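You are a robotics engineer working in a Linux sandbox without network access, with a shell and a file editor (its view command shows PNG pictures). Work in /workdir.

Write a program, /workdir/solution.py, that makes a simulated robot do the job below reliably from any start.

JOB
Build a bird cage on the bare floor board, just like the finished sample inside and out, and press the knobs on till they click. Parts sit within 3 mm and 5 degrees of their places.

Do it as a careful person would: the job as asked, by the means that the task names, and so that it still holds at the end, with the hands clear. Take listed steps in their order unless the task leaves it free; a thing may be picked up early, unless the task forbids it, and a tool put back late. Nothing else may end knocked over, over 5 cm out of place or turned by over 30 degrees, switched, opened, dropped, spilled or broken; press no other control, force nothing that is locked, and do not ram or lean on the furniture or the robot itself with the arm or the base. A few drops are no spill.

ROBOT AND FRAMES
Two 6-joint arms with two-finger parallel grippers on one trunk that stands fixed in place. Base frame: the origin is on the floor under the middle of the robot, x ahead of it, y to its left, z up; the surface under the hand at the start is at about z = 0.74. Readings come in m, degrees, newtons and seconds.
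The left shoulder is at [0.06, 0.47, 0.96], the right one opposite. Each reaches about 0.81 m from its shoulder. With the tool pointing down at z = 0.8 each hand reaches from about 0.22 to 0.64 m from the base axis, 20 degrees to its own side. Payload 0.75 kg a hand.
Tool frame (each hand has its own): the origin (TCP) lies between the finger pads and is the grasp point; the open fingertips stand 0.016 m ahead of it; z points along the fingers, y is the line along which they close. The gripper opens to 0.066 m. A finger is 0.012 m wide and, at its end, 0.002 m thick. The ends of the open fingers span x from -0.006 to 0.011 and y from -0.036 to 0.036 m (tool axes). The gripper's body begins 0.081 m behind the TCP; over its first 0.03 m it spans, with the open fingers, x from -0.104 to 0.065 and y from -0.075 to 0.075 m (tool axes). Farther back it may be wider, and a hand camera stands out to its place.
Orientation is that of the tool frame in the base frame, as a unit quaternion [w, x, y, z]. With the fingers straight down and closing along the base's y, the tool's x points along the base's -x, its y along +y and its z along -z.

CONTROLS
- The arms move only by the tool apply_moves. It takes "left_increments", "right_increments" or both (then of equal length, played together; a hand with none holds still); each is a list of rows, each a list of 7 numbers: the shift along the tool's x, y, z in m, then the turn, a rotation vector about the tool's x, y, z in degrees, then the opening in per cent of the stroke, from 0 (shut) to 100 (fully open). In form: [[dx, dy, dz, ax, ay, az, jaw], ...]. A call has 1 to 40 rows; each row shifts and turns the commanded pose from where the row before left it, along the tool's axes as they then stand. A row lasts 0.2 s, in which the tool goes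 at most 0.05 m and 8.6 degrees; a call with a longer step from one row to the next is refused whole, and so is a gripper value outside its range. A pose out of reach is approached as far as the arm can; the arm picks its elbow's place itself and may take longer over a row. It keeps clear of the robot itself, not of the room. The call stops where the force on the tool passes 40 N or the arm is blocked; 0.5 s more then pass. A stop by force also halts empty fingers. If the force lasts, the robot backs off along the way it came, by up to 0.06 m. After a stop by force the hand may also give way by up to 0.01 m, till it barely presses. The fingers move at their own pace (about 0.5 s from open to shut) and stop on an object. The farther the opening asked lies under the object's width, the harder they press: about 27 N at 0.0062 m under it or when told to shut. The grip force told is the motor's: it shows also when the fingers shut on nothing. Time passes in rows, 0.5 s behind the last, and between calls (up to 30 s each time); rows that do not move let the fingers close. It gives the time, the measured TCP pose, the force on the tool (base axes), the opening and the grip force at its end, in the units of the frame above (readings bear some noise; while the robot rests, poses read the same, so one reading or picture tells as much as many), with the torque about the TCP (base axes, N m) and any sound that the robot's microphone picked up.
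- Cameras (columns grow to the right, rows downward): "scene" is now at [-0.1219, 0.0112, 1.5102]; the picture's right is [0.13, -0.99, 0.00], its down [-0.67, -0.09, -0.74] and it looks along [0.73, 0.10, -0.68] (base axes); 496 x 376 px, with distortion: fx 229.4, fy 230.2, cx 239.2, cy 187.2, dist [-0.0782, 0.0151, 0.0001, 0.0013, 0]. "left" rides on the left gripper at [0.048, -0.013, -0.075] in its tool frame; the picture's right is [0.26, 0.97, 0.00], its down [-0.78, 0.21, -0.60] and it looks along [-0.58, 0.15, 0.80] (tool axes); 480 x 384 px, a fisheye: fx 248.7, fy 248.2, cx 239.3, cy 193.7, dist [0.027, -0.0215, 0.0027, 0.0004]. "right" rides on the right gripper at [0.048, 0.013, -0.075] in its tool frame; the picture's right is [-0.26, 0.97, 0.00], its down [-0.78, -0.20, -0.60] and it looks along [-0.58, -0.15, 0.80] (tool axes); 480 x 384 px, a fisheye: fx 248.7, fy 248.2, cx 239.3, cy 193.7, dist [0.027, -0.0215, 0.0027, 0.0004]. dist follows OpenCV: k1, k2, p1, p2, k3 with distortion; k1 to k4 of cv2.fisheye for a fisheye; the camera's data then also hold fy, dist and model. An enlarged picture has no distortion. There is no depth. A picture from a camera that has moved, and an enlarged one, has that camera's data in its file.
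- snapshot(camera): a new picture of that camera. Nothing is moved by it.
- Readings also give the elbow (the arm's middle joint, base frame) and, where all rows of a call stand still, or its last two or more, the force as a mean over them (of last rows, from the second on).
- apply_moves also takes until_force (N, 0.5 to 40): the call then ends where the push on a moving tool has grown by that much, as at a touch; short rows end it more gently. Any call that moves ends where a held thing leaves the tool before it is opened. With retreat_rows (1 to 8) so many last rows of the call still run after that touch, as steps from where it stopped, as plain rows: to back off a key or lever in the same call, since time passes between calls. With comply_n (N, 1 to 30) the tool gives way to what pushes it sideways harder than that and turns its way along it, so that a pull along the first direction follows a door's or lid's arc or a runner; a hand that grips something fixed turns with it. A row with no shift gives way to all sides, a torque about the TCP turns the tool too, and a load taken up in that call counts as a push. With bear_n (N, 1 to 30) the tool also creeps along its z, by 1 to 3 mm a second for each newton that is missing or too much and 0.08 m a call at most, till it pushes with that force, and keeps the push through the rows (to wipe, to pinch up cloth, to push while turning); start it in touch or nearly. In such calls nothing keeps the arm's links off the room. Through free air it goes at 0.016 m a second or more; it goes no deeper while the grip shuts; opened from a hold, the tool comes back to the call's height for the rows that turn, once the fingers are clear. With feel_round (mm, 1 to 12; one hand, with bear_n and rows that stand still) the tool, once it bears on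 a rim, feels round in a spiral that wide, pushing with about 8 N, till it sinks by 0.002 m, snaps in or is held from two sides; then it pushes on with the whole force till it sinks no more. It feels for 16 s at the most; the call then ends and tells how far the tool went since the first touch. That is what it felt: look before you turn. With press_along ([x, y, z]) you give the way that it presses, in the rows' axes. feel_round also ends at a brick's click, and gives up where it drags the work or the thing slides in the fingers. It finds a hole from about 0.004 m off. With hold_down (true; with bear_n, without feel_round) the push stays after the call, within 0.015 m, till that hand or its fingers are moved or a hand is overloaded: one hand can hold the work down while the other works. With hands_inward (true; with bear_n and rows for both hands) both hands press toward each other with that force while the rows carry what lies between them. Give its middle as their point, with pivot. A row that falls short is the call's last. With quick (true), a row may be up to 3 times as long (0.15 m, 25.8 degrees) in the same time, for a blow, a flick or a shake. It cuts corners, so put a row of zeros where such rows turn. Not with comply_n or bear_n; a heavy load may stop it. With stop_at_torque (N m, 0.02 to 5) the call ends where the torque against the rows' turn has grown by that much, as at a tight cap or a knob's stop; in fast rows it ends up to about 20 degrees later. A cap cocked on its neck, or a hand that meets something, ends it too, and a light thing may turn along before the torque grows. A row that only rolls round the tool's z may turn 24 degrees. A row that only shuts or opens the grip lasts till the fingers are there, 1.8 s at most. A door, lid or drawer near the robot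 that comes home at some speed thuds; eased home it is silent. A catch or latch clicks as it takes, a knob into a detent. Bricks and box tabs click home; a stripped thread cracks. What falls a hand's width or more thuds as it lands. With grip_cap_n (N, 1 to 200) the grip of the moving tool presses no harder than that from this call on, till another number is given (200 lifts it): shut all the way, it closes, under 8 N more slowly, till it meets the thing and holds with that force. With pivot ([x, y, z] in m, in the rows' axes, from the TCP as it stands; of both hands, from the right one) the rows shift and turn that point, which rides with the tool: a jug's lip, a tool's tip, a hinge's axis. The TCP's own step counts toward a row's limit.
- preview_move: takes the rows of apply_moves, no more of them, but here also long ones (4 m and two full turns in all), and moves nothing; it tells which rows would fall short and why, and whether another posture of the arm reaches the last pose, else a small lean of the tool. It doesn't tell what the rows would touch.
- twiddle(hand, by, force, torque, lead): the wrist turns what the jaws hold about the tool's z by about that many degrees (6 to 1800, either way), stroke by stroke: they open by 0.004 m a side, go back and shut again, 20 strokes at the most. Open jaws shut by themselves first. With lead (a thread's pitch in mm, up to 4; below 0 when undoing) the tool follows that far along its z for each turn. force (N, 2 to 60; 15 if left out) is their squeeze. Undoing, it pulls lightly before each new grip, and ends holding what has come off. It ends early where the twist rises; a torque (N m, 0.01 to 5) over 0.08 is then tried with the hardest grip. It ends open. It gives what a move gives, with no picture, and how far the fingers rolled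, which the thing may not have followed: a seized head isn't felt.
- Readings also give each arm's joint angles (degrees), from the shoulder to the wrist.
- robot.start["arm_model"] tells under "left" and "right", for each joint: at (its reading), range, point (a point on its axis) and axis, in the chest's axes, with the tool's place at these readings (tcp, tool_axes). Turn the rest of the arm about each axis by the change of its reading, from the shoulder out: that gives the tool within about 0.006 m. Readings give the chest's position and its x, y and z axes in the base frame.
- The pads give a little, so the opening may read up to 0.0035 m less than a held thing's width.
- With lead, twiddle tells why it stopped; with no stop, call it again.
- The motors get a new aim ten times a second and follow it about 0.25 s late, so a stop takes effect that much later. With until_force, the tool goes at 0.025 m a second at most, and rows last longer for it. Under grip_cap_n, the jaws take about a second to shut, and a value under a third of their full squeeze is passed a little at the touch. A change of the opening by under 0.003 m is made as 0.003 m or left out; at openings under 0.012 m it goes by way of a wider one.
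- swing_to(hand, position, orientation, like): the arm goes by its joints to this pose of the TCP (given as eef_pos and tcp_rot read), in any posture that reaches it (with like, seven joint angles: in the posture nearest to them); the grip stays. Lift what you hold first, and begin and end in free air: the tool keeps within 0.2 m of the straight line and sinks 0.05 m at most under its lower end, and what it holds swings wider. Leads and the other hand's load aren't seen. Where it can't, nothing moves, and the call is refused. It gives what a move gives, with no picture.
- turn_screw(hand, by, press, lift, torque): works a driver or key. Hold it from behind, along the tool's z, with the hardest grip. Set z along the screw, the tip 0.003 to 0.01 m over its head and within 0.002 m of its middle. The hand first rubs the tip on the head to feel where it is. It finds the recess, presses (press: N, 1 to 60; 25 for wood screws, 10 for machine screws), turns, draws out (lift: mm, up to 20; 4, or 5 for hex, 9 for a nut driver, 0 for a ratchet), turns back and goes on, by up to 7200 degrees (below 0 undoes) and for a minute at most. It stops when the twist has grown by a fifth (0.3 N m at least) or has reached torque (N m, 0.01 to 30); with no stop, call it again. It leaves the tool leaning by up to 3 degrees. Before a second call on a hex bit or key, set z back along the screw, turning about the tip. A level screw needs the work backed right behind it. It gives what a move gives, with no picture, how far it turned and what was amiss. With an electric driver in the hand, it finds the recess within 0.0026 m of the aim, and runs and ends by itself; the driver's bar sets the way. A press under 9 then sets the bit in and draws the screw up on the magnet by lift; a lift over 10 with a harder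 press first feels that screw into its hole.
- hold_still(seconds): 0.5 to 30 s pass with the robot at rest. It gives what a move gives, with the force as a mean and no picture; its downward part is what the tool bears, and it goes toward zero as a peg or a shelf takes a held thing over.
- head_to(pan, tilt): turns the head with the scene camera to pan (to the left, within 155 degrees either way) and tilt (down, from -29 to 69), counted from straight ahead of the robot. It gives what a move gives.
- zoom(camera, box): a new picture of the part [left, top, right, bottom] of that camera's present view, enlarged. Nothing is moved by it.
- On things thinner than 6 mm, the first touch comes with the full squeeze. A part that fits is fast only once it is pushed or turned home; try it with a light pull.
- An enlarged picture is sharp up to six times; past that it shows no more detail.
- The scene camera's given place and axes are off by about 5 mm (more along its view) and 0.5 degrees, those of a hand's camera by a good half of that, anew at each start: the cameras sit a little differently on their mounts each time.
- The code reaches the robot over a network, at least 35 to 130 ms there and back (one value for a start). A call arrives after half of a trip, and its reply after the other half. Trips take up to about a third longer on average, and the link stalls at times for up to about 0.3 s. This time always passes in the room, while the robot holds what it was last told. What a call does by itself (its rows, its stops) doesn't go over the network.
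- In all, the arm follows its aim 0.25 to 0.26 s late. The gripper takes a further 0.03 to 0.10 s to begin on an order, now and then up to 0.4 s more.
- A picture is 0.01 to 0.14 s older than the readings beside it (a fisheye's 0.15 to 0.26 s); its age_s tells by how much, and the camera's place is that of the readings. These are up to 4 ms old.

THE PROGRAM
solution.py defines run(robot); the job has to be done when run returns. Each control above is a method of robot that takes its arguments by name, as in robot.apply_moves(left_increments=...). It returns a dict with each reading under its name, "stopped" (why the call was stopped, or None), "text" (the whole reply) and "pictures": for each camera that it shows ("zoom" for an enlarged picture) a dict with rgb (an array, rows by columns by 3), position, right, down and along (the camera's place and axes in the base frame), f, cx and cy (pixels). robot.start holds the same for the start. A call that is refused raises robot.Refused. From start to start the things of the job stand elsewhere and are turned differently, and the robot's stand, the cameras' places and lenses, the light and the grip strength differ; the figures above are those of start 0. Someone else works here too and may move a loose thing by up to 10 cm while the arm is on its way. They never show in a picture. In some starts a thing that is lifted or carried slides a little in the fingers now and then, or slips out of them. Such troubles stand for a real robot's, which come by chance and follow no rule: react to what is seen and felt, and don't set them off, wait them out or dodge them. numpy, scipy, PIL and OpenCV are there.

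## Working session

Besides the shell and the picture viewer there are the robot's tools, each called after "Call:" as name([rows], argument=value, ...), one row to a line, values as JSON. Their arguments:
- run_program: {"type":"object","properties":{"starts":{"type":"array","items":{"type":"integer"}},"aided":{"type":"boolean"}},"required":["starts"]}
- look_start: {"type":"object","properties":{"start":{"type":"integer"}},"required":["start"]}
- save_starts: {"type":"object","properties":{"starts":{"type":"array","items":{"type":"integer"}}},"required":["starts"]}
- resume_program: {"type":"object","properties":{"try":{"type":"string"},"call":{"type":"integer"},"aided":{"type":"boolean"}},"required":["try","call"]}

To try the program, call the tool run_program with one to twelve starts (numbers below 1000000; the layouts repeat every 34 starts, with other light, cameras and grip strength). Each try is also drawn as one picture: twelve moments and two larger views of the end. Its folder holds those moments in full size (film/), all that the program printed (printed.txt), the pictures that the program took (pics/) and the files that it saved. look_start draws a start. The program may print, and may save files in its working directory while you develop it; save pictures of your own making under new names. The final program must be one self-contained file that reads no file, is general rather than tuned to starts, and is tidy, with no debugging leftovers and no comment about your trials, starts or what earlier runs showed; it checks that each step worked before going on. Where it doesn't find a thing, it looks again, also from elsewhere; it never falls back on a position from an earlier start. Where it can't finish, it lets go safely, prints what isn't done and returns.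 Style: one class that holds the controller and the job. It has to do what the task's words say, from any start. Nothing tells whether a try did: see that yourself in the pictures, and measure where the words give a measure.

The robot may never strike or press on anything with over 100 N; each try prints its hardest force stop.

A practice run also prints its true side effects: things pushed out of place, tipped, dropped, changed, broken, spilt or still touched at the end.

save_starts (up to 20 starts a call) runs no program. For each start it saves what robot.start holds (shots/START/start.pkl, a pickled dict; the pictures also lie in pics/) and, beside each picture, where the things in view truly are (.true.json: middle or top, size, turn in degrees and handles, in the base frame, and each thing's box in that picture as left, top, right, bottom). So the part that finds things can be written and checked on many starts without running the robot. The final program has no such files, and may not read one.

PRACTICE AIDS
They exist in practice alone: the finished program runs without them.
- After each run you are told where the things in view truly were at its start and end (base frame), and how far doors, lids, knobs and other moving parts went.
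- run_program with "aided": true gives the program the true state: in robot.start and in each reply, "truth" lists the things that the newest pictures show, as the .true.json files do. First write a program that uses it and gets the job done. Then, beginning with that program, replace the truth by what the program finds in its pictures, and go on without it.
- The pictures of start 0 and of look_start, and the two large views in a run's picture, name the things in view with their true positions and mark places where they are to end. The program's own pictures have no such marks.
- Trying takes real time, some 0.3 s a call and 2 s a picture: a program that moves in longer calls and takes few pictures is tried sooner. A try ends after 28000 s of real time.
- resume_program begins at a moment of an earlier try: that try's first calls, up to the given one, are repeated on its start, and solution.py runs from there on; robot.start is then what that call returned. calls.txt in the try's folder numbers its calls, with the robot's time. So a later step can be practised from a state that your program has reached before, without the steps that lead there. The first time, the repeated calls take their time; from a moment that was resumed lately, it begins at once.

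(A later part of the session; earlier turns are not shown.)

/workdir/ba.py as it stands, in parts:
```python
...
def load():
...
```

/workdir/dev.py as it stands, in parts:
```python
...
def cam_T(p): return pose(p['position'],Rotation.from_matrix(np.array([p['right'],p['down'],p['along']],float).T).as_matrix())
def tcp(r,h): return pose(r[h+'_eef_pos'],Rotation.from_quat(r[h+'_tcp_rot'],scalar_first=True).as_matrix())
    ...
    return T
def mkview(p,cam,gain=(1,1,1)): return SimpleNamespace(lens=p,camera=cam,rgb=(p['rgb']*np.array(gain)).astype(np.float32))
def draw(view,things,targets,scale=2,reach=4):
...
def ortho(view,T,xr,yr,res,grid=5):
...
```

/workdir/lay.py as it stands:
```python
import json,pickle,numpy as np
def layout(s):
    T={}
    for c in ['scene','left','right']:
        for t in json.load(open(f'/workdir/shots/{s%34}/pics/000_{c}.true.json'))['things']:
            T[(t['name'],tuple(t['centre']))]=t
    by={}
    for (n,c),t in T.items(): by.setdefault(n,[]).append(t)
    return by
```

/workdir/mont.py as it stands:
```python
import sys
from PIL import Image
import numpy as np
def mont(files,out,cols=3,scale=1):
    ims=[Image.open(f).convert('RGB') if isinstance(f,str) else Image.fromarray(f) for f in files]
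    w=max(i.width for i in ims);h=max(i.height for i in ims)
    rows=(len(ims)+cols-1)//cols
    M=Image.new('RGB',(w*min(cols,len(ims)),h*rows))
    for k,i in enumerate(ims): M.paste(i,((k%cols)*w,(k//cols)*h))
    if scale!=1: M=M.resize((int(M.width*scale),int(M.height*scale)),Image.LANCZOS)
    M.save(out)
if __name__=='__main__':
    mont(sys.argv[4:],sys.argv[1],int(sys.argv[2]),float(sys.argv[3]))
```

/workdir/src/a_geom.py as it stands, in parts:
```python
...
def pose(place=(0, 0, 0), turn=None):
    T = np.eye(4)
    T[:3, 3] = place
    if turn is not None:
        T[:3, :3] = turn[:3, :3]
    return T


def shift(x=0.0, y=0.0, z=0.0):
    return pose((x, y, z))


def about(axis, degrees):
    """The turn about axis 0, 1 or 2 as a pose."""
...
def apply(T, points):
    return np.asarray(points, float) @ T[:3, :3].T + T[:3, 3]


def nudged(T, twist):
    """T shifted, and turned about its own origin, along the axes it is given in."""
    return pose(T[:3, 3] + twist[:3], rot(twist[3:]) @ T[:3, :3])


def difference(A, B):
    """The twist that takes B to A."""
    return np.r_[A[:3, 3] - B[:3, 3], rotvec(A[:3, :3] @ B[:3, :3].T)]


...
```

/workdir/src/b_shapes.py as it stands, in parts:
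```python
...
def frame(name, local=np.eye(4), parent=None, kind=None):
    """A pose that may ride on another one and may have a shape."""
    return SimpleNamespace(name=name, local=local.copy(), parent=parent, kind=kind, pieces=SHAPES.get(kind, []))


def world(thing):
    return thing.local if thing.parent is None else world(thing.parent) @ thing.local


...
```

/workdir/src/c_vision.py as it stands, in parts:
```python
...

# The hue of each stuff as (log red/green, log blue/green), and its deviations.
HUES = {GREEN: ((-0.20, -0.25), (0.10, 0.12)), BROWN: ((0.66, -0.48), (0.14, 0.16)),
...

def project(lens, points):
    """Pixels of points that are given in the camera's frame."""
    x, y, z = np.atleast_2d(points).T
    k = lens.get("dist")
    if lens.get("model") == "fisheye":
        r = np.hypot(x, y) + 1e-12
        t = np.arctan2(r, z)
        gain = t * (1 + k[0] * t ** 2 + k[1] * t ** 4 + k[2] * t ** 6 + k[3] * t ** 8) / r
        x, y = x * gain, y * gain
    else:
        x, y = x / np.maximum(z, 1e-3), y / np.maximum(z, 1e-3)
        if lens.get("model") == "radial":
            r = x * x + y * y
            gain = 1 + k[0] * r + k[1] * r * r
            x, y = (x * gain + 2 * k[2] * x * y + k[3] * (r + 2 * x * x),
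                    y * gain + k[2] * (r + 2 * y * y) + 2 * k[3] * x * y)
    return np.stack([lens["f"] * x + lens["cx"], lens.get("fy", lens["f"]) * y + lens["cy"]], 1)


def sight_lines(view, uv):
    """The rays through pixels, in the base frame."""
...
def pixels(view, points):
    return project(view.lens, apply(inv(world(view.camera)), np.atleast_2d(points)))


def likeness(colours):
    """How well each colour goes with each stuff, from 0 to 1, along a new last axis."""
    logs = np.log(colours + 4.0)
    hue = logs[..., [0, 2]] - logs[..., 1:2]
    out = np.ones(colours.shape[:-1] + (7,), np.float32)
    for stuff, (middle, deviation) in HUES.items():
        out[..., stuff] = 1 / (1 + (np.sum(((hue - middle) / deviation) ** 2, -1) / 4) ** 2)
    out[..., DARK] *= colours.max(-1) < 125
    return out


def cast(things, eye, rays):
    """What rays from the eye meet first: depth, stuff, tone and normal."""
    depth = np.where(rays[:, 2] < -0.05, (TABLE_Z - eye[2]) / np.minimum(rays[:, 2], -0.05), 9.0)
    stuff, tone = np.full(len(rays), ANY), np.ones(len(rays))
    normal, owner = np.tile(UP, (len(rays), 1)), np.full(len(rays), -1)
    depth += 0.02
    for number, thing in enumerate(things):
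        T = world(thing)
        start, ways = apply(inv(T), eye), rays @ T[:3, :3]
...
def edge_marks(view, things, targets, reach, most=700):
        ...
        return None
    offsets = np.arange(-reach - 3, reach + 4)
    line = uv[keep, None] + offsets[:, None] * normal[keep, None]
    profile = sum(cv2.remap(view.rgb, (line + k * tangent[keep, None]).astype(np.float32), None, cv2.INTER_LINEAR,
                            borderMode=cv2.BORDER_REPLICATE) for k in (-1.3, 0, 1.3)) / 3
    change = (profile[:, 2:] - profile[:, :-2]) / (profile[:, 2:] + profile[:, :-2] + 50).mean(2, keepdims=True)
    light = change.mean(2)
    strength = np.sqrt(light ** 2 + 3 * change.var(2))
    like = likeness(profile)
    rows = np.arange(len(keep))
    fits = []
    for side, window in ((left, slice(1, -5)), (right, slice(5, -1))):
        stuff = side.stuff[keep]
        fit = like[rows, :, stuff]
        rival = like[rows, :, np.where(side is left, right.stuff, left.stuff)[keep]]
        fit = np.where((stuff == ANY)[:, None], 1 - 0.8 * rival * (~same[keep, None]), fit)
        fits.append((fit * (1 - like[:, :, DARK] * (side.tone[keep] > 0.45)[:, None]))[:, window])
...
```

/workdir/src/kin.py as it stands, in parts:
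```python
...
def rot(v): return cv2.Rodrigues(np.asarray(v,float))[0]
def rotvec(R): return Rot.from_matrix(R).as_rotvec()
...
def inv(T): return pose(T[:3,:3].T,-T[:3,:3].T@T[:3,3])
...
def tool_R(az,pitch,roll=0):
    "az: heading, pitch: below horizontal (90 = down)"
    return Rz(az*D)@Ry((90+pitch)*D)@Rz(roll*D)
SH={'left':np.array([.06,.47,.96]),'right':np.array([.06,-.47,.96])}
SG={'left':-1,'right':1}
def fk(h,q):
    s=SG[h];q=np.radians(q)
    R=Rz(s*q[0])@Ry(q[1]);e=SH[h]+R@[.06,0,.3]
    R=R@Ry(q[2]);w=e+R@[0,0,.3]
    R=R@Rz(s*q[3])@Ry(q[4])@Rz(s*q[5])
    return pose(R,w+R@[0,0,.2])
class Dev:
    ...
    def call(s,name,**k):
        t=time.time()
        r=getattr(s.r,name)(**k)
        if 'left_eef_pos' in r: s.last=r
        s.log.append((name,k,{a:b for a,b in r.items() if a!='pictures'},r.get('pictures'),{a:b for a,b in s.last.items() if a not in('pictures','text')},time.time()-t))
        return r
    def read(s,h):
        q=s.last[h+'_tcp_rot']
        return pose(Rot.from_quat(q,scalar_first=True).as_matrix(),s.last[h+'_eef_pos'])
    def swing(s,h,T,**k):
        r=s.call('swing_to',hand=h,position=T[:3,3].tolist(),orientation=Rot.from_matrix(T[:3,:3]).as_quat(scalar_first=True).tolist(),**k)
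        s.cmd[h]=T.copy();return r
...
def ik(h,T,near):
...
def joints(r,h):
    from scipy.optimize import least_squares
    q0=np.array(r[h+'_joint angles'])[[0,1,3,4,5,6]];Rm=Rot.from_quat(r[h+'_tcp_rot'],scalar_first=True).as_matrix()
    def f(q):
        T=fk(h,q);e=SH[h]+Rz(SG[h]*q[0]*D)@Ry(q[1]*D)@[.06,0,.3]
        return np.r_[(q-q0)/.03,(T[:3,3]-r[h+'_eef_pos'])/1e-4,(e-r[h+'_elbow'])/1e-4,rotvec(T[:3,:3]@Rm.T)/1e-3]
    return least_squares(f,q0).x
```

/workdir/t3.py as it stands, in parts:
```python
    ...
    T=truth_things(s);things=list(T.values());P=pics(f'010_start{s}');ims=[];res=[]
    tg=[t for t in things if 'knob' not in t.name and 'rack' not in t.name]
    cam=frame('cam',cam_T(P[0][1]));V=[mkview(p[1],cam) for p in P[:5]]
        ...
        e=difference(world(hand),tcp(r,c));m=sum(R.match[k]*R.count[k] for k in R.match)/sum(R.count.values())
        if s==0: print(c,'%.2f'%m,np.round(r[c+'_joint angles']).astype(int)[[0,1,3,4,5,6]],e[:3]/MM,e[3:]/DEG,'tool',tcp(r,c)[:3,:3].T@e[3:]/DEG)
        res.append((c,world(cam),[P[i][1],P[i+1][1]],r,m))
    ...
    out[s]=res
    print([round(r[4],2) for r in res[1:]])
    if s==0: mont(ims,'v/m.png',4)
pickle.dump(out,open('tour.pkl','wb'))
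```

View /workdir/v/m.png

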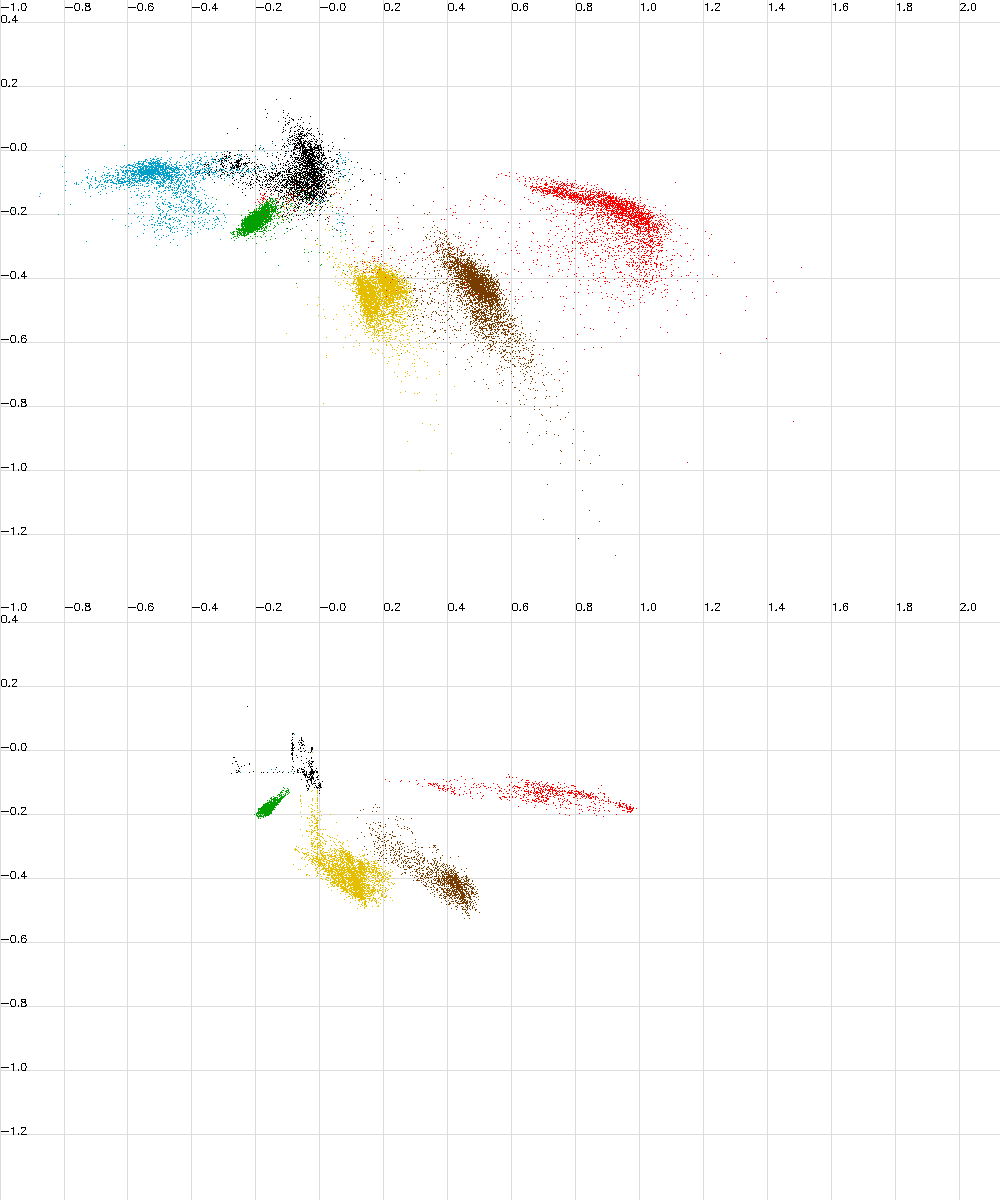

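```bash
cd /workdir; python3 - <<'E'
s=open('/workdir/src/c_vision.py').read()
a=s.index('# The hue of each');b=s.index('def project')
s=s[:a]+'''# Each stuff's hue as (log red/green, log blue/green): over-exposed, pale and deep, and the leeway round these.
HUES = {GREEN: ([(-0.10, -0.12), (-0.17, -0.19), (-0.25, -0.27)], 0.045),
        BROWN: ([(0.15, -0.26), (0.39, -0.33), (0.66, -0.68)], 0.07),
        PALE: ([(-0.02, -0.25), (0.17, -0.40), (0.22, -0.65)], 0.07),
        RED: ([(0.35, -0.11), (0.72, -0.14), (1.08, -0.28)], 0.10),
        TEAL: ([(-0.25, -0.06), (-0.45, -0.09), (-0.70, -0.10)], 0.07),
        DARK: ([(-0.04, -0.10), (-0.04, -0.10), (-0.04, 0.04)], 0.04)}
TABLE_HUE = np.array([-0.20, -0.22])


def hue_distances():
    """A table of how many leeways each hue lies from each stuff, for plain and for over-exposed pixels."""
    grid = np.stack(np.meshgrid(*[np.arange(-128, 128) / 80] * 2, indexing="ij"), -1)
    table = np.zeros((2, 256, 256, 7), np.float32)
    for stuff, (corners, leeway) in HUES.items():
        washed, plain = [np.linalg.norm(grid[:, :, None] - np.linspace(a, b, 16), axis=-1).min(-1) / leeway
                         for a, b in zip(corners, corners[1:])]
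        table[0, ..., stuff], table[1, ..., stuff] = plain, np.minimum(plain, washed)
    return table


HUE_DISTANCES = hue_distances()


'''+s[b:]
a=s.index('def likeness');b=s.index('def cast')
s=s[:a]+'''def hues(colours):
    logs = np.log(colours + 4.0)
    return logs[..., [0, 2]] - logs[..., 1:2]


def likeness(colours, tint):
    """How well each colour goes with each stuff, from 0 to 1, along a new last axis."""
    level = colours.max(-1)
    index = np.clip(np.rint((hues(colours) - tint) * 80) + 128, 0, 255).astype(int)
    far = HUE_DISTANCES[(level > 235).astype(int), index[..., 0], index[..., 1]] / (0.9 + 12 / (level[..., None] + 8))
    like = 1 / (1 + np.square(far * far / 4))
    like[..., DARK] *= level < 150
    return like


def colour_cast(view):
    """How the table's hue in a picture differs from the usual one; None if too little of it shows."""
    colours = cv2.blur(view.rgb, (5, 5))[2::6, 2::6]
    rows, columns = np.indices(colours.shape[:2]) * 6 + 2
    rays, eye = sight_lines(view, np.c_[columns.ravel(), rows.ravel()]), world(view.camera)[:3, 3]
    spots = eye + rays * ((TABLE_Z - eye[2]) / np.minimum(rays[:, 2:], -0.01))
    colours = colours.reshape(-1, 3)
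    hue = hues(colours)
    table = (np.abs(spots[:, 0] - 0.55) < 0.25) & (np.abs(spots[:, 1]) < 0.5) & (np.abs(colours[:, 1] - 140) < 90)
    table &= (hue[:, 0] < -0.04) & (hue[:, 1] < -0.08) & (hue.sum(1) < -0.24) & (hue.sum(1) > -0.65)
    return np.median(hue[table], 0) - TABLE_HUE if table.sum() > 100 else None


'''+s[b:]
s=s.replace('like = likeness(profile)','like = likeness(profile, view.camera.tint)')
open('/workdir/src/c_vision.py','w').write(s)
s=open('dev.py').read()
s=s.replace('''def mkview(p,cam,gain=(1,1,1)): return SimpleNamespace(lens=p,camera=cam,rgb=(p['rgb']*np.array(gain)).astype(np.float32))''','''def mkview(p,cam):
    v=SimpleNamespace(lens=p,camera=cam,rgb=p['rgb'].astype(np.float32))
    if not hasattr(cam,'tint'):
        t=colour_cast(v);cam.tint=np.zeros(2) if t is None else t
    return v''')
open('dev.py','w').write(s)
s=open('t3.py').read().replace("if s==0: print(c","if 0: print(c").replace("print([round(r[4],2) for r in res[1:]])","print(np.array([r[4] for r in res[1:]]))").replace("if s==0: mont","if s==5: mont").replace(" and 'rack' not in t.name","")
open('t3.py','w').write(s)
E
time python3 t3.py
cat > t7.py <<'E'
exec(open('dev.py').read())
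import importlib.util;sp=importlib.util.spec_from_file_location('kin','src/kin.py');K=importlib.util.module_from_spec(sp);sp.loader.exec_module(K)
from scipy.optimize import least_squares
tour=pickle.load(open('tour.pkl','rb'))
def chain(h,q):
    s=K.SG[h];F=[shift(*K.SH[h])@about(2,s*q[0])];F+=[F[-1]@about(1,q[1])];F+=[F[-1]@shift(.06,0,.3)@about(1,q[2])];F+=[F[-1]@shift(0,0,.2)@about(2,s*q[3])];F+=[F[-1]@shift(0,0,.1)@about(1,q[4])];F+=[F[-1]@shift(0,0,.07)@about(2,s*q[5])]
    ax=[F[0][:3,2]*s,F[1][:3,1],F[2][:3,1],F[3][:3,2]*s,F[4][:3,1],F[5][:3,2]*s]
    return F,ax,F[-1]@shift(0,0,.13)
def torques(h,q):
    F,ax,T=chain(h,q);M=[(1,.8,apply(F[1],[.02,0,.2])),(2,.32,apply(F[2],[0,0,.1])),(3,.41,apply(F[3],[0,0,.05])),(4,.12,apply(F[4],[0,0,.045])),(5,.85,apply(T,[-.015,0,-.1]))]
    return np.array([sum(np.cross(c-F[j][:3,3],[0,0,-9.81*m])@ax[j] for k,m,c in M if k>=j) for j in range(6)])
for s in(0,5,17):
  for h in('left','right'):
    L=[x for x in tour[s] if x[0]==h and x[4]>.5];Q=[K.joints(x[3],h) for x in L];TQ=[torques(h,q) for q in Q];mount=inv(tcp(L[0][3],h))@cam_T(L[0][2][0])
    def res(p,mode):
        o=[]
        for x,q,t in zip(L,Q,TQ):
            dq=p[:6]+(mode>0)*p[6:12]*t+(mode>1)*p[12:18]*np.tanh(t/.05)
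            if mode>2: dq=dq+p[24:30]*q/100
            T=chain(h,q+dq)[2]@nudged(mount,np.r_[p[18:21]*MM,p[21:24]*DEG]);d=difference(x[1],T);o+=[d[:3]/MM,d[3:]/DEG*4]
        return np.r_[np.concatenate(o),p/np.r_[[3]*6,[1]*12,[3]*3,[.4]*3,[1]*6]*.7]
    for mode in(0,1,2,3):
        R=least_squares(res,np.zeros(30),args=(mode,),loss='soft_l1');e=R.fun[:-30].reshape(-1,6);p=R.x
        print(s,h,len(L),mode,'rms mm %.2f deg %.2f'%(np.sqrt((e[:,:3]**2).mean()),np.sqrt((e[:,3:]**2).mean())/4),*(['off',p[:6],'flex',p[7:12],'play',p[13:18],'cam',p[18:24]] if mode==2 else ['scale',p[24:]] if mode==3 else []))
print(np.array(TQ)[:5])
E
python3 t7.py
```

```text
scene [ 0.12 -4.03 -1.06] [ 0.07  0.24 -0.19]
[0.8  0.86 0.78 0.84 0.8  0.84 0.81 0.88 0.77 0.86 0.81 0.85 0.81 0.84 0.82 0.83 0.79 0.84 0.8  0.85 0.84 0.85 0.75 0.65 0.63 0.7  0.76 0.72 0.81 0.68 0.58 0.76 0.75 0.75 0.77 0.81 0.8  0.82 0.77
 0.46 0.77 0.79 0.85 0.8 ]
scene [ 4.14 -2.58 -5.59] [-0.12 -0.53 -0.32]
[0.81 0.86 0.8  0.76 0.79 0.85 0.8  0.84 0.83 0.82 0.8  0.84 0.8  0.83 0.81 0.87 0.79 0.81 0.79 0.81 0.77 0.85 0.74 0.8  0.75 0.74 0.79 0.69 0.82 0.81 0.78 0.75 0.78 0.77 0.72 0.77 0.85 0.73 0.75
 0.79 0.78 0.76 0.77 0.8 ]
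scene [ 2.8  -1.32  3.26] [-0.15 -0.09  0.06]
[0.74 0.78 0.7  0.76 0.71 0.83 0.69 0.81 0.78 0.81 0.75 0.85 0.76 0.81 0.8  0.82 0.75 0.81 0.71 0.73 0.78 0.71 0.7  0.63 0.73 0.67 0.72 0.7  0.76 0.56 0.61 0.7  0.74 0.75 0.72 0.72 0.82 0.73 0.8
 0.75 0.7  0.79 0.64 0.68]
0 left 22 0 rms mm 1.16 deg 0.07
0 left 22 1 rms mm 1.07 deg 0.08
0 left 22 2 rms mm 1.07 deg 0.08 off [ 0.2   0.81 -1.88 -1.11  1.33  3.33] flex [-0.04  0.33 -0.02 -0.7  -0.01] play [ 0.09 -0.19 -0.05  0.05 -0.06] cam [-1.3  -2.24  2.57  0.22 -0.01 -0.01]
0 left 22 3 rms mm 0.58 deg 0.12 scale [-0.93  0.77  0.52  0.12  0.81 -0.14]
0 right 21 0 rms mm 1.67 deg 0.17
0 right 21 1 rms mm 1.63 deg 0.18
0 right 21 2 rms mm 1.63 deg 0.18 off [ 0.72 -0.62  1.73 -0.55 -2.54  5.94] flex [ 0.05 -0.22 -0.01 -0.26  0.  ] play [-0.07  0.18 -0.08 -0.01  0.03] cam [ 2.98  4.45 -7.74  0.06 -0.3   0.03]
0 right 21 3 rms mm 1.36 deg 0.20 scale [ 0.87 -1.63 -0.12 -0.01  0.69  0.35]
5 left 22 0 rms mm 1.46 deg 0.09
5 left 22 1 rms mm 1.32 deg 0.11
5 left 22 2 rms mm 1.32 deg 0.11 off [ 1.7  -0.47 -1.94 -3.64 -0.66 -0.12] flex [ 0.08  0.41  0.22  0.05 -0.  ] play [-0.05 -0.2  -0.04 -0.13 -0.09] cam [ 4.13 -6.25 -1.58 -0.81 -0.26  0.04]
5 left 22 3 rms mm 1.18 deg 0.10 scale [ 0.62 -2.58 -0.34 -0.4  -0.78  0.11]
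5 right 22 0 rms mm 1.31 deg 0.18
5 right 22 1 rms mm 1.30 deg 0.18
5 right 22 2 rms mm 1.30 deg 0.18 off [ 0.68  0.03  0.98 -1.77 -0.76  5.58] flex [-0.01 -0.16 -0.36 -0.21 -0.01] play [ 0.    0.11  0.02  0.04 -0.13] cam [-2.83  0.57  2.07  0.21  0.1   0.04]
5 right 22 3 rms mm 1.27 deg 0.18 scale [ 0.14 -0.36  0.17  0.03  0.41 -0.02]
17 left 22 0 rms mm 0.98 deg 0.15
17 left 22 1 rms mm 0.92 deg 0.14
17 left 22 2 rms mm 0.90 deg 0.14 off [ 0.78  0.63 -1.18 -2.21  0.81  2.67] flex [-0.02  0.26 -1.   -0.2   0.  ] play [ 0.07 -0.13  0.11 -0.11 -0.03] cam [-1.33 -1.86 -2.5  -0.39  0.04 -0.01]
17 left 22 3 rms mm 0.78 deg 0.14 scale [-0.53 -0.12  0.38  0.15  0.27 -0.24]
17 right 22 0 rms mm 1.35 deg 0.14
17 right 22 1 rms mm 1.27 deg 0.14
17 right 22 2 rms mm 1.27 deg 0.14 off [ 0.55 -0.41  1.13 -1.17 -0.86  1.58] flex [ 0.02 -0.25  0.39 -0.21 -0.  ] play [-0.05  0.12 -0.09  0.02 -0.02] cam [-5.98 -2.35  9.99 -0.17 -0.24  0.04]
17 right 22 3 rms mm 1.18 deg 0.15 scale [ 0.09  0.16 -0.61 -0.3  -1.39  0.14]
[[ 0.    8.48  4.38 -0.32  0.2  -0.01]
 [ 0.    5.58  4.03 -0.26 -0.05  0.  ]
 [ 0.    6.34  4.11  0.5  -0.05 -0.02]
 [ 0.    7.76  4.36  0.39  0.18 -0.  ]
 [ 0.    5.06  3.79 -0.46 -0.22  0.02]]
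real	1m7.904s
user	1m37.143s
sys	0m0.560s
```

```bash
cd /workdir; python3 - <<'E'
s=open('t7.py').read()
a=s.index('    def res(p,mode)')
s=s[:a]+'''    def res(p,mode):
        o=[]
        for x,q,t in zip(L,Q,TQ):
            dq=p[:6]+(mode>2)*p[6:12]*t
            F,ax,T=chain(h,q+dq);T=T@nudged(mount,np.r_[p[18:21]*MM,p[21:24]*DEG])
            if mode>0: T=pose(p[12:15]*MM+K.SH[h],rot(np.r_[p[15:17]*DEG,0]))@shift(*-K.SH[h])@T
            if mode>1: T[:3,3]+=(F[1][:3,:3]@p[24:27]+F[2][:3,:3]@p[27:30])*MM
            d=difference(x[1],T);o+=[d[:3]/MM,d[3:]/DEG*5]
        return np.r_[np.concatenate(o),p/np.r_[[3]*6,[.3]*6,[5]*3,[.5]*3,[3]*3,[.4]*3,[2]*6]*.4]
    for mode in(1,2,3):
        R=least_squares(res,np.zeros(30),args=(mode,),loss='soft_l1',f_scale=.5);e=R.fun[:-30].reshape(-1,6);p=R.x
        print(s,h,len(L),mode,'mm %.2f deg %.2f'%(1.48*np.median(abs(e[:,:3])),1.48*np.median(abs(e[:,3:]))/5),*(['off',p[:6],'base',p[12:17],'cam',p[18:24]] if mode==1 else ['link',p[24:]] if mode==2 else ['flex',p[7:12]]))
'''
open('t7.py','w').write(s)
E
python3 t7.py
```

```text
0 left 22 1 mm 0.34 deg 0.05 off [ 0.27 -0.06 -0.23 -1.12  1.46  3.39] base [ 3.95 -1.67 -0.83  0.09  0.17] cam [ 0.14 -1.63  2.65  0.25 -0.13 -0.02]
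0 left 22 2 mm 0.29 deg 0.05 link [-0.03  0.3  -0.32  0.32  0.3  -0.36]
0 left 22 3 mm 0.28 deg 0.05 flex [ 0.    0.06  0.02 -0.13  0.02]
0 right 21 1 mm 0.34 deg 0.08 off [ 0.16  0.75  0.22 -0.41 -2.58  5.45] base [-7.62  0.06  0.93  0.1  -0.69] cam [ 0.58  1.78 -5.62 -0.3  -0.2   0.03]
0 right 21 2 mm 0.31 deg 0.07 link [-0.05  0.35 -0.26  2.31  0.35  1.05]
0 right 21 3 mm 0.28 deg 0.07 flex [ 0.01  0.04 -0.15 -0.16  0.01]
5 left 22 1 mm 0.23 deg 0.05 off [ 1.05  0.59 -0.96 -3.5  -0.73 -0.71] base [-6.74 -3.44 -0.36  0.32 -0.13] cam [ 3.12 -3.27 -3.07 -0.43 -0.34  0.04]
5 left 22 2 mm 0.24 deg 0.05 link [-0.07 -0.44 -0.54  0.48 -0.44 -0.73]
5 left 22 3 mm 0.24 deg 0.04 flex [-0.01  0.01  0.17 -0.16 -0.05]
5 right 22 1 mm 0.28 deg 0.05 off [ 0.4   0.26  0.43 -1.73 -0.79  5.31] base [-0.99  2.26  1.19 -0.01 -0.38] cam [-2.6  -0.8   3.42  0.05  0.15  0.06]
5 right 22 2 mm 0.31 deg 0.05 link [ 0.09 -0.08  0.18 -0.36 -0.08  0.31]
5 right 22 3 mm 0.28 deg 0.05 flex [ 0.01  0.07 -0.05 -0.02 -0.02]
17 left 22 1 mm 0.26 deg 0.05 off [ 0.57  0.56  0.44 -2.    0.68  2.48] base [ 3.5  -1.85  2.13  0.12 -0.64] cam [ 0.05 -1.25 -0.83 -0.16  0.02 -0.02]
17 left 22 2 mm 0.30 deg 0.05 link [ 0.23  0.24  0.91 -0.53  0.24  0.56]
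17 left 22 3 mm 0.33 deg 0.04 flex [0.03 0.11 0.09 0.01 0.04]
17 right 22 1 mm 0.51 deg 0.05 off [ 0.37  0.   -0.33 -1.28 -0.83  1.4 ] base [-4.33  0.03 -0.03  0.04  0.25] cam [-7.38 -3.26  9.95 -0.15 -0.27  0.05]
17 right 22 2 mm 0.46 deg 0.06 link [ 0.01  0.14 -0.35  0.51  0.14  0.18]
17 right 22 3 mm 0.46 deg 0.05 flex [-0.03  0.    0.03 -0.   -0.  ]
```

```bash
cd /workdir
cat >> t7.py <<'E'
        if mode==1: M[s,h]=nudged(mount,np.r_[p[18:21]*MM,p[21:24]*DEG])
pickle.dump(M,open('mounts.pkl','wb'))
E
sed -i 's/^for s in(0,5,17):/M={}\nfor s in(0,5,17):/; s/for mode in(1,2,3)/for mode in(1,)/' t7.py; python3 t7.py >/dev/null
cat > t8.py <<'E'
exec(open('dev.py').read())
tour=pickle.load(open('tour.pkl','rb'));M=pickle.load(open('mounts.pkl','rb'));ims=[]
for s in(0,5,17):
  for h in('left','right'):
    L=[x[2][0] for x in tour[s] if x[0]==h];p=dict(L[0]);p['rgb']=np.clip(np.percentile([l['rgb'] for l in L],60,axis=0)*1.5,0,255).astype(np.uint8)
    print(s,h,M[s,h][:3,3]/MM,p['f'],p['cx'],p['cy'])
    v=mkview(p,frame('c',M[s,h]));sg=1 if h=='left' else -1
    T=pose((0,sg*.033,0),np.array([[1,0,0],[0,0,-1],[0,1,0.]]))
    ims.append(ortho(v,T,(-35,40),(-65,25),4.5,10))
    if s==0: ims0=ims
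    if s==0 and h=='left': cv2.imwrite('v/f.png',cv2.resize(p['rgb'][100:,:,::-1],None,fx=2.1,fy=2.1,interpolation=cv2.INTER_CUBIC))
mont(ims[::2]+ims[1::2],'v/m1.png',3)
a=cv2.imread('v/m1.png');b=cv2.imread('v/f.png');b=cv2.resize(b,(a.shape[1],b.shape[0]));cv2.imwrite('v/m.png',np.vstack([a,b]))
E
python3 t8.py
```

```text
0 left [ 48.45 -13.94 -71.12] 248.7 239.3 193.7
0 right [ 49.93  15.21 -79.68] 248.7 239.3 193.7
5 left [ 50.91 -16.13 -77.18] 248.7 239.3 193.7
5 right [ 44.96  11.83 -70.43] 248.7 239.3 193.7
17 left [ 48.59 -13.13 -74.54] 248.7 239.3 193.7
17 right [ 41.78   9.92 -63.71] 248.7 239.3 193.7
```

View /workdir/v/m.png

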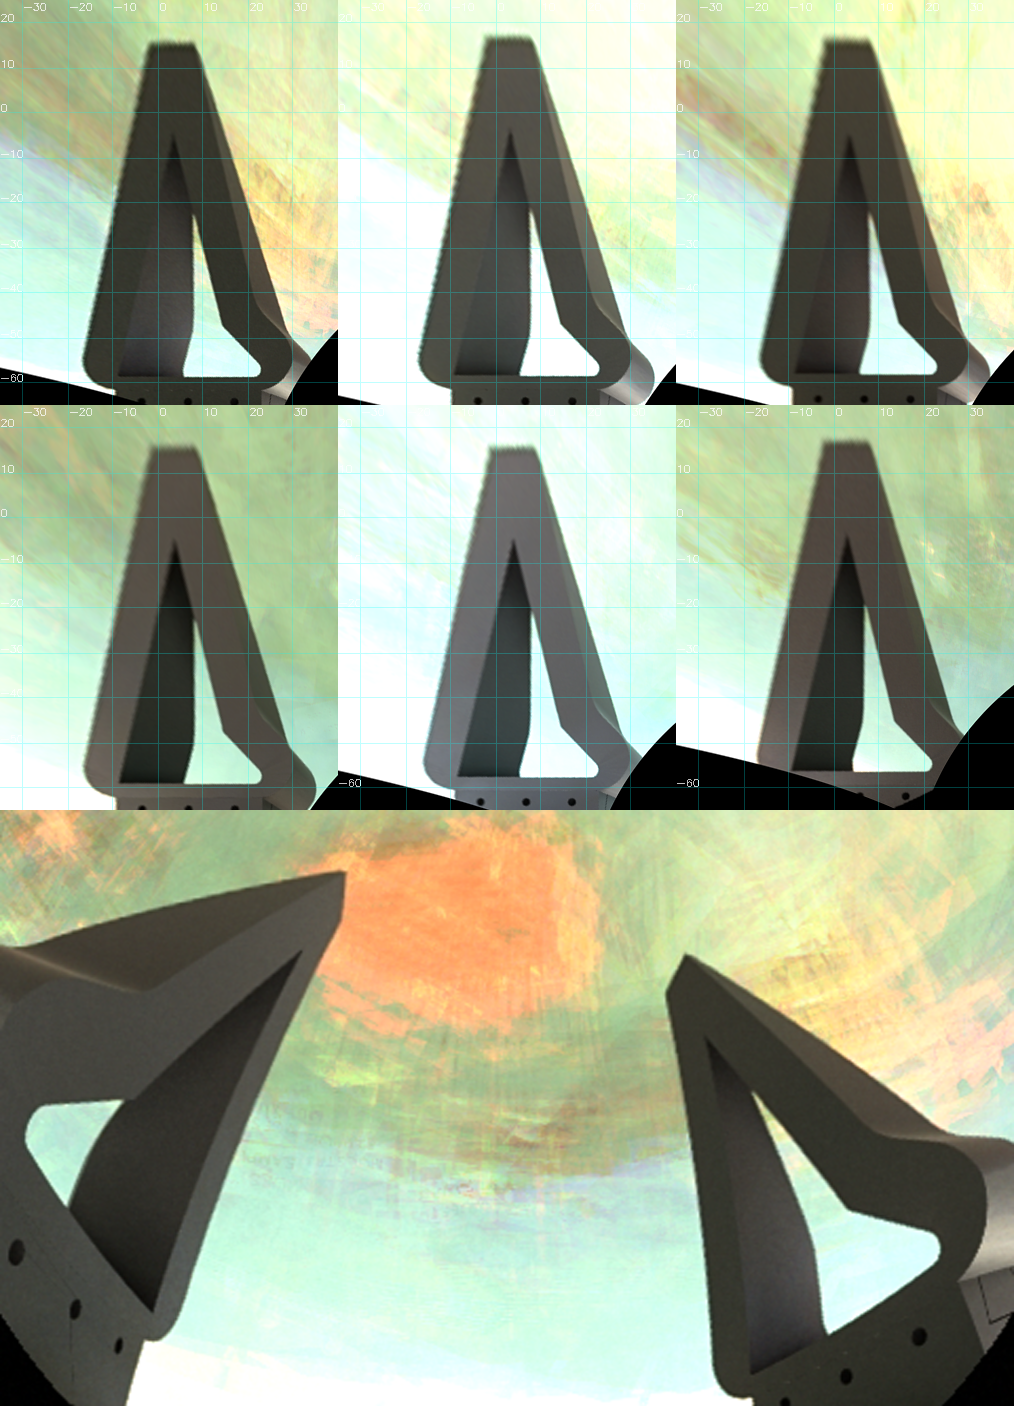

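```bash
cd /workdir
cat > e7.py <<'E'
def run(robot):
    d=Dev(robot);rng=np.random.default_rng(2);aim={};out=[]
    def go(paths,tag):
        k={}
        for h,P in paths.items():
            rows=[];A=fk(h,aim[h])
            for q in P:
                B=fk(h,q);E=inv(A)@B;rows.append([*map(float,E[:3,3]),*map(float,rotvec(E[:3,:3])/D),100.]);A=B
            k[h+'_increments']=rows;aim[h]=np.array(P[-1])
        r=d.call('apply_moves',**k)
        out.append((tag,{h:np.array(P) for h,P in paths.items()},{a:b for a,b in r.items() if a not in('pictures','text')}))
    for post,(p,az,pitch) in enumerate([((.42,.05,1.03),-45,62),((.4,.3,.98),-20,88)]):
        for h in SH:
            s=-SG[h];T=pose(tool_R(az*s,pitch),[p[0],(p[1]+.07)*s,p[2]]);aim[h]=ik(h,T,np.array([30,0,90,0,60,0]));q=aim[h]
            d.swing(h,T,like=[q[0],q[1],0,*q[2:]])
        base={h:aim[h].copy() for h in SH}
        for i in range(24):   # medium moves, various speeds
            n=int(rng.choice([2,4,10]));go({h:np.linspace(aim[h],base[h]+rng.uniform(-1.3,1.3,6)*[1,1,1,2,2,2]*(1 if n==2 else 1.5)*.7,n+1)[1:] for h in SH},('rand',post,n))
        for rep in range(2):
          go({h:np.linspace(aim[h],base[h]-2*(1-2*rep),7)[1:] for h in SH},('back',post))
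          go({h:np.linspace(aim[h],base[h],5)[1:] for h in SH},('fwd',post))
          for i in range(10): go({h:[aim[h]+.06*(1-2*rep)] for h in SH},('creep',post,rep))
        for i in range(10):   # run-up
            e={h:base[h]+rng.uniform(-.3,.3,6) for h in SH};amp=np.array([.7,2.2,1.6,1.3,1.3,1.3])*[1,-1,1,1,1,1]
            go({h:[e[h]-amp*f for f in(.5,1,1,.75,.5,.25,.1,0)] for h in SH},('runup',post))
        for i in range(10):   # dither
            e={h:base[h]+rng.uniform(-.3,.3,6) for h in SH};amp=np.array([.5,1.3,.9,.9,.9,.9])*[1,-1,1,1,1,1]
            go({h:[e[h]+amp*(-1)**k*(1-k/12) for k in range(13)] for h in SH},('dither',post))
    pickle.dump(out,open('fr.pkl','wb'))
E
cat src/kin.py e7.py > solution.py
```

```text
(no output)
```

Call:
run_program(starts=[0,5])

```text
start 0: the program ran to its end; ended at 239 s after 140 calls; force stops 0; side effects: none; picture: runs/011_start0/film.png
truly, at the start (base frame, m): cage floor board middle [0.523, 0.126, 0.75], turned 91.0 degrees; cage post middle [0.352, -0.177, 0.84], turned -89.0 degrees; cage post middle [0.353, -0.227, 0.84], turned -89.0 degrees; cage post middle [0.354, -0.277, 0.84], turned -89.0 degrees; cage post middle [0.355, -0.327, 0.84], turned -89.0 degrees; short cage wall middle [0.458, 0.393, 0.822], turned -68.0 degrees; short cage wall middle [0.523, 0.42, 0.822], turned -68.0 degrees; cage door wall middle [0.587, 0.446, 0.822], turned -68.0 degrees; long cage wall middle [0.652, 0.472, 0.822], turned -68.0 degrees; bird perch middle [0.351, -0.127, 0.788], turned -89.0 degrees; seed cup middle [0.439, -0.093, 0.756], turned -95.0 degrees; cage roof middle [0.523, -0.326, 0.76], turned 77.0 degrees; corner knob middle [0.281, 0.193, 0.75], turned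 -108.0 degrees; corner knob middle [0.262, -0.024, 0.75], turned -94.0 degrees; corner knob middle [0.373, 0.426, 0.75], turned 6.0 degrees; corner knob middle [0.289, -0.181, 0.75], turned -85.0 degrees
truly, at the end (base frame, m): cage floor board middle [0.523, 0.126, 0.75], turned 91.0 degrees; cage post middle [0.352, -0.177, 0.84], turned -89.0 degrees; cage post middle [0.353, -0.227, 0.84], turned -89.0 degrees; cage post middle [0.354, -0.277, 0.84], turned -89.0 degrees; cage post middle [0.355, -0.327, 0.84], turned -89.0 degrees; short cage wall middle [0.458, 0.393, 0.822], turned -68.0 degrees; short cage wall middle [0.523, 0.42, 0.822], turned -68.0 degrees; cage door wall middle [0.587, 0.446, 0.822], turned -68.0 degrees; long cage wall middle [0.652, 0.472, 0.822], turned -68.0 degrees; bird perch middle [0.351, -0.127, 0.788], turned -89.0 degrees; seed cup middle [0.439, -0.093, 0.756], turned -95.0 degrees; cage roof middle [0.523, -0.326, 0.76], turned 77.0 degrees; corner knob middle [0.281, 0.193, 0.75], turned -108.0 degrees; corner knob middle [0.262, -0.024, 0.75], turned -94.0 degrees; corner knob middle [0.373, 0.426, 0.75], turned 6.0 degrees; corner knob middle [0.289, -0.181, 0.75], turned -85.0 degrees

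start 5: the program ran to its end; ended at 236 s after 140 calls; force stops 0; side effects: none; picture: runs/011_start5/film.png
truly, at the start (base frame, m): cage floor board middle [0.478, -0.082, 0.75], turned -88.0 degrees; cage post middle [0.324, -0.339, 0.84], turned -96.0 degrees; cage post middle [0.319, -0.389, 0.84], turned -96.0 degrees; cage post middle [0.314, -0.439, 0.84], turned -96.0 degrees; cage post middle [0.309, -0.488, 0.84], turned -96.0 degrees; short cage wall middle [0.42, 0.226, 0.822], turned -84.0 degrees; short cage wall middle [0.489, 0.233, 0.822], turned -84.0 degrees; cage door wall middle [0.559, 0.24, 0.822], turned -84.0 degrees; long cage wall middle [0.629, 0.247, 0.822], turned -84.0 degrees; bird perch middle [0.329, -0.289, 0.788], turned -96.0 degrees; seed cup middle [0.445, -0.408, 0.756], turned 150.0 degrees; cage roof middle [0.601, -0.403, 0.76], turned -91.0 degrees; corner knob middle [0.336, 0.008, 0.75], turned 119.0 degrees; corner knob middle [0.28, 0.109, 0.75], turned 152.0 degrees; corner knob middle [0.305, -0.101, 0.75], turned -80.0 degrees; corner knob middle [0.642, -0.1, 0.75], turned -47.0 degrees
truly, at the end (base frame, m): cage floor board middle [0.478, -0.082, 0.75], turned -88.0 degrees; cage post middle [0.324, -0.339, 0.84], turned -96.0 degrees; cage post middle [0.319, -0.389, 0.84], turned -96.0 degrees; cage post middle [0.314, -0.439, 0.84], turned -96.0 degrees; cage post middle [0.309, -0.488, 0.84], turned -96.0 degrees; short cage wall middle [0.42, 0.226, 0.822], turned -84.0 degrees; short cage wall middle [0.489, 0.233, 0.822], turned -84.0 degrees; cage door wall middle [0.559, 0.24, 0.822], turned -84.0 degrees; long cage wall middle [0.629, 0.247, 0.822], turned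 -84.0 degrees; bird perch middle [0.329, -0.289, 0.788], turned -96.0 degrees; seed cup middle [0.445, -0.408, 0.756], turned 150.0 degrees; cage roof middle [0.601, -0.403, 0.76], turned -91.0 degrees; corner knob middle [0.336, 0.008, 0.75], turned 119.0 degrees; corner knob middle [0.28, 0.109, 0.75], turned 152.0 degrees; corner knob middle [0.305, -0.101, 0.75], turned -80.0 degrees; corner knob middle [0.642, -0.1, 0.75], turned -47.0 degrees
```

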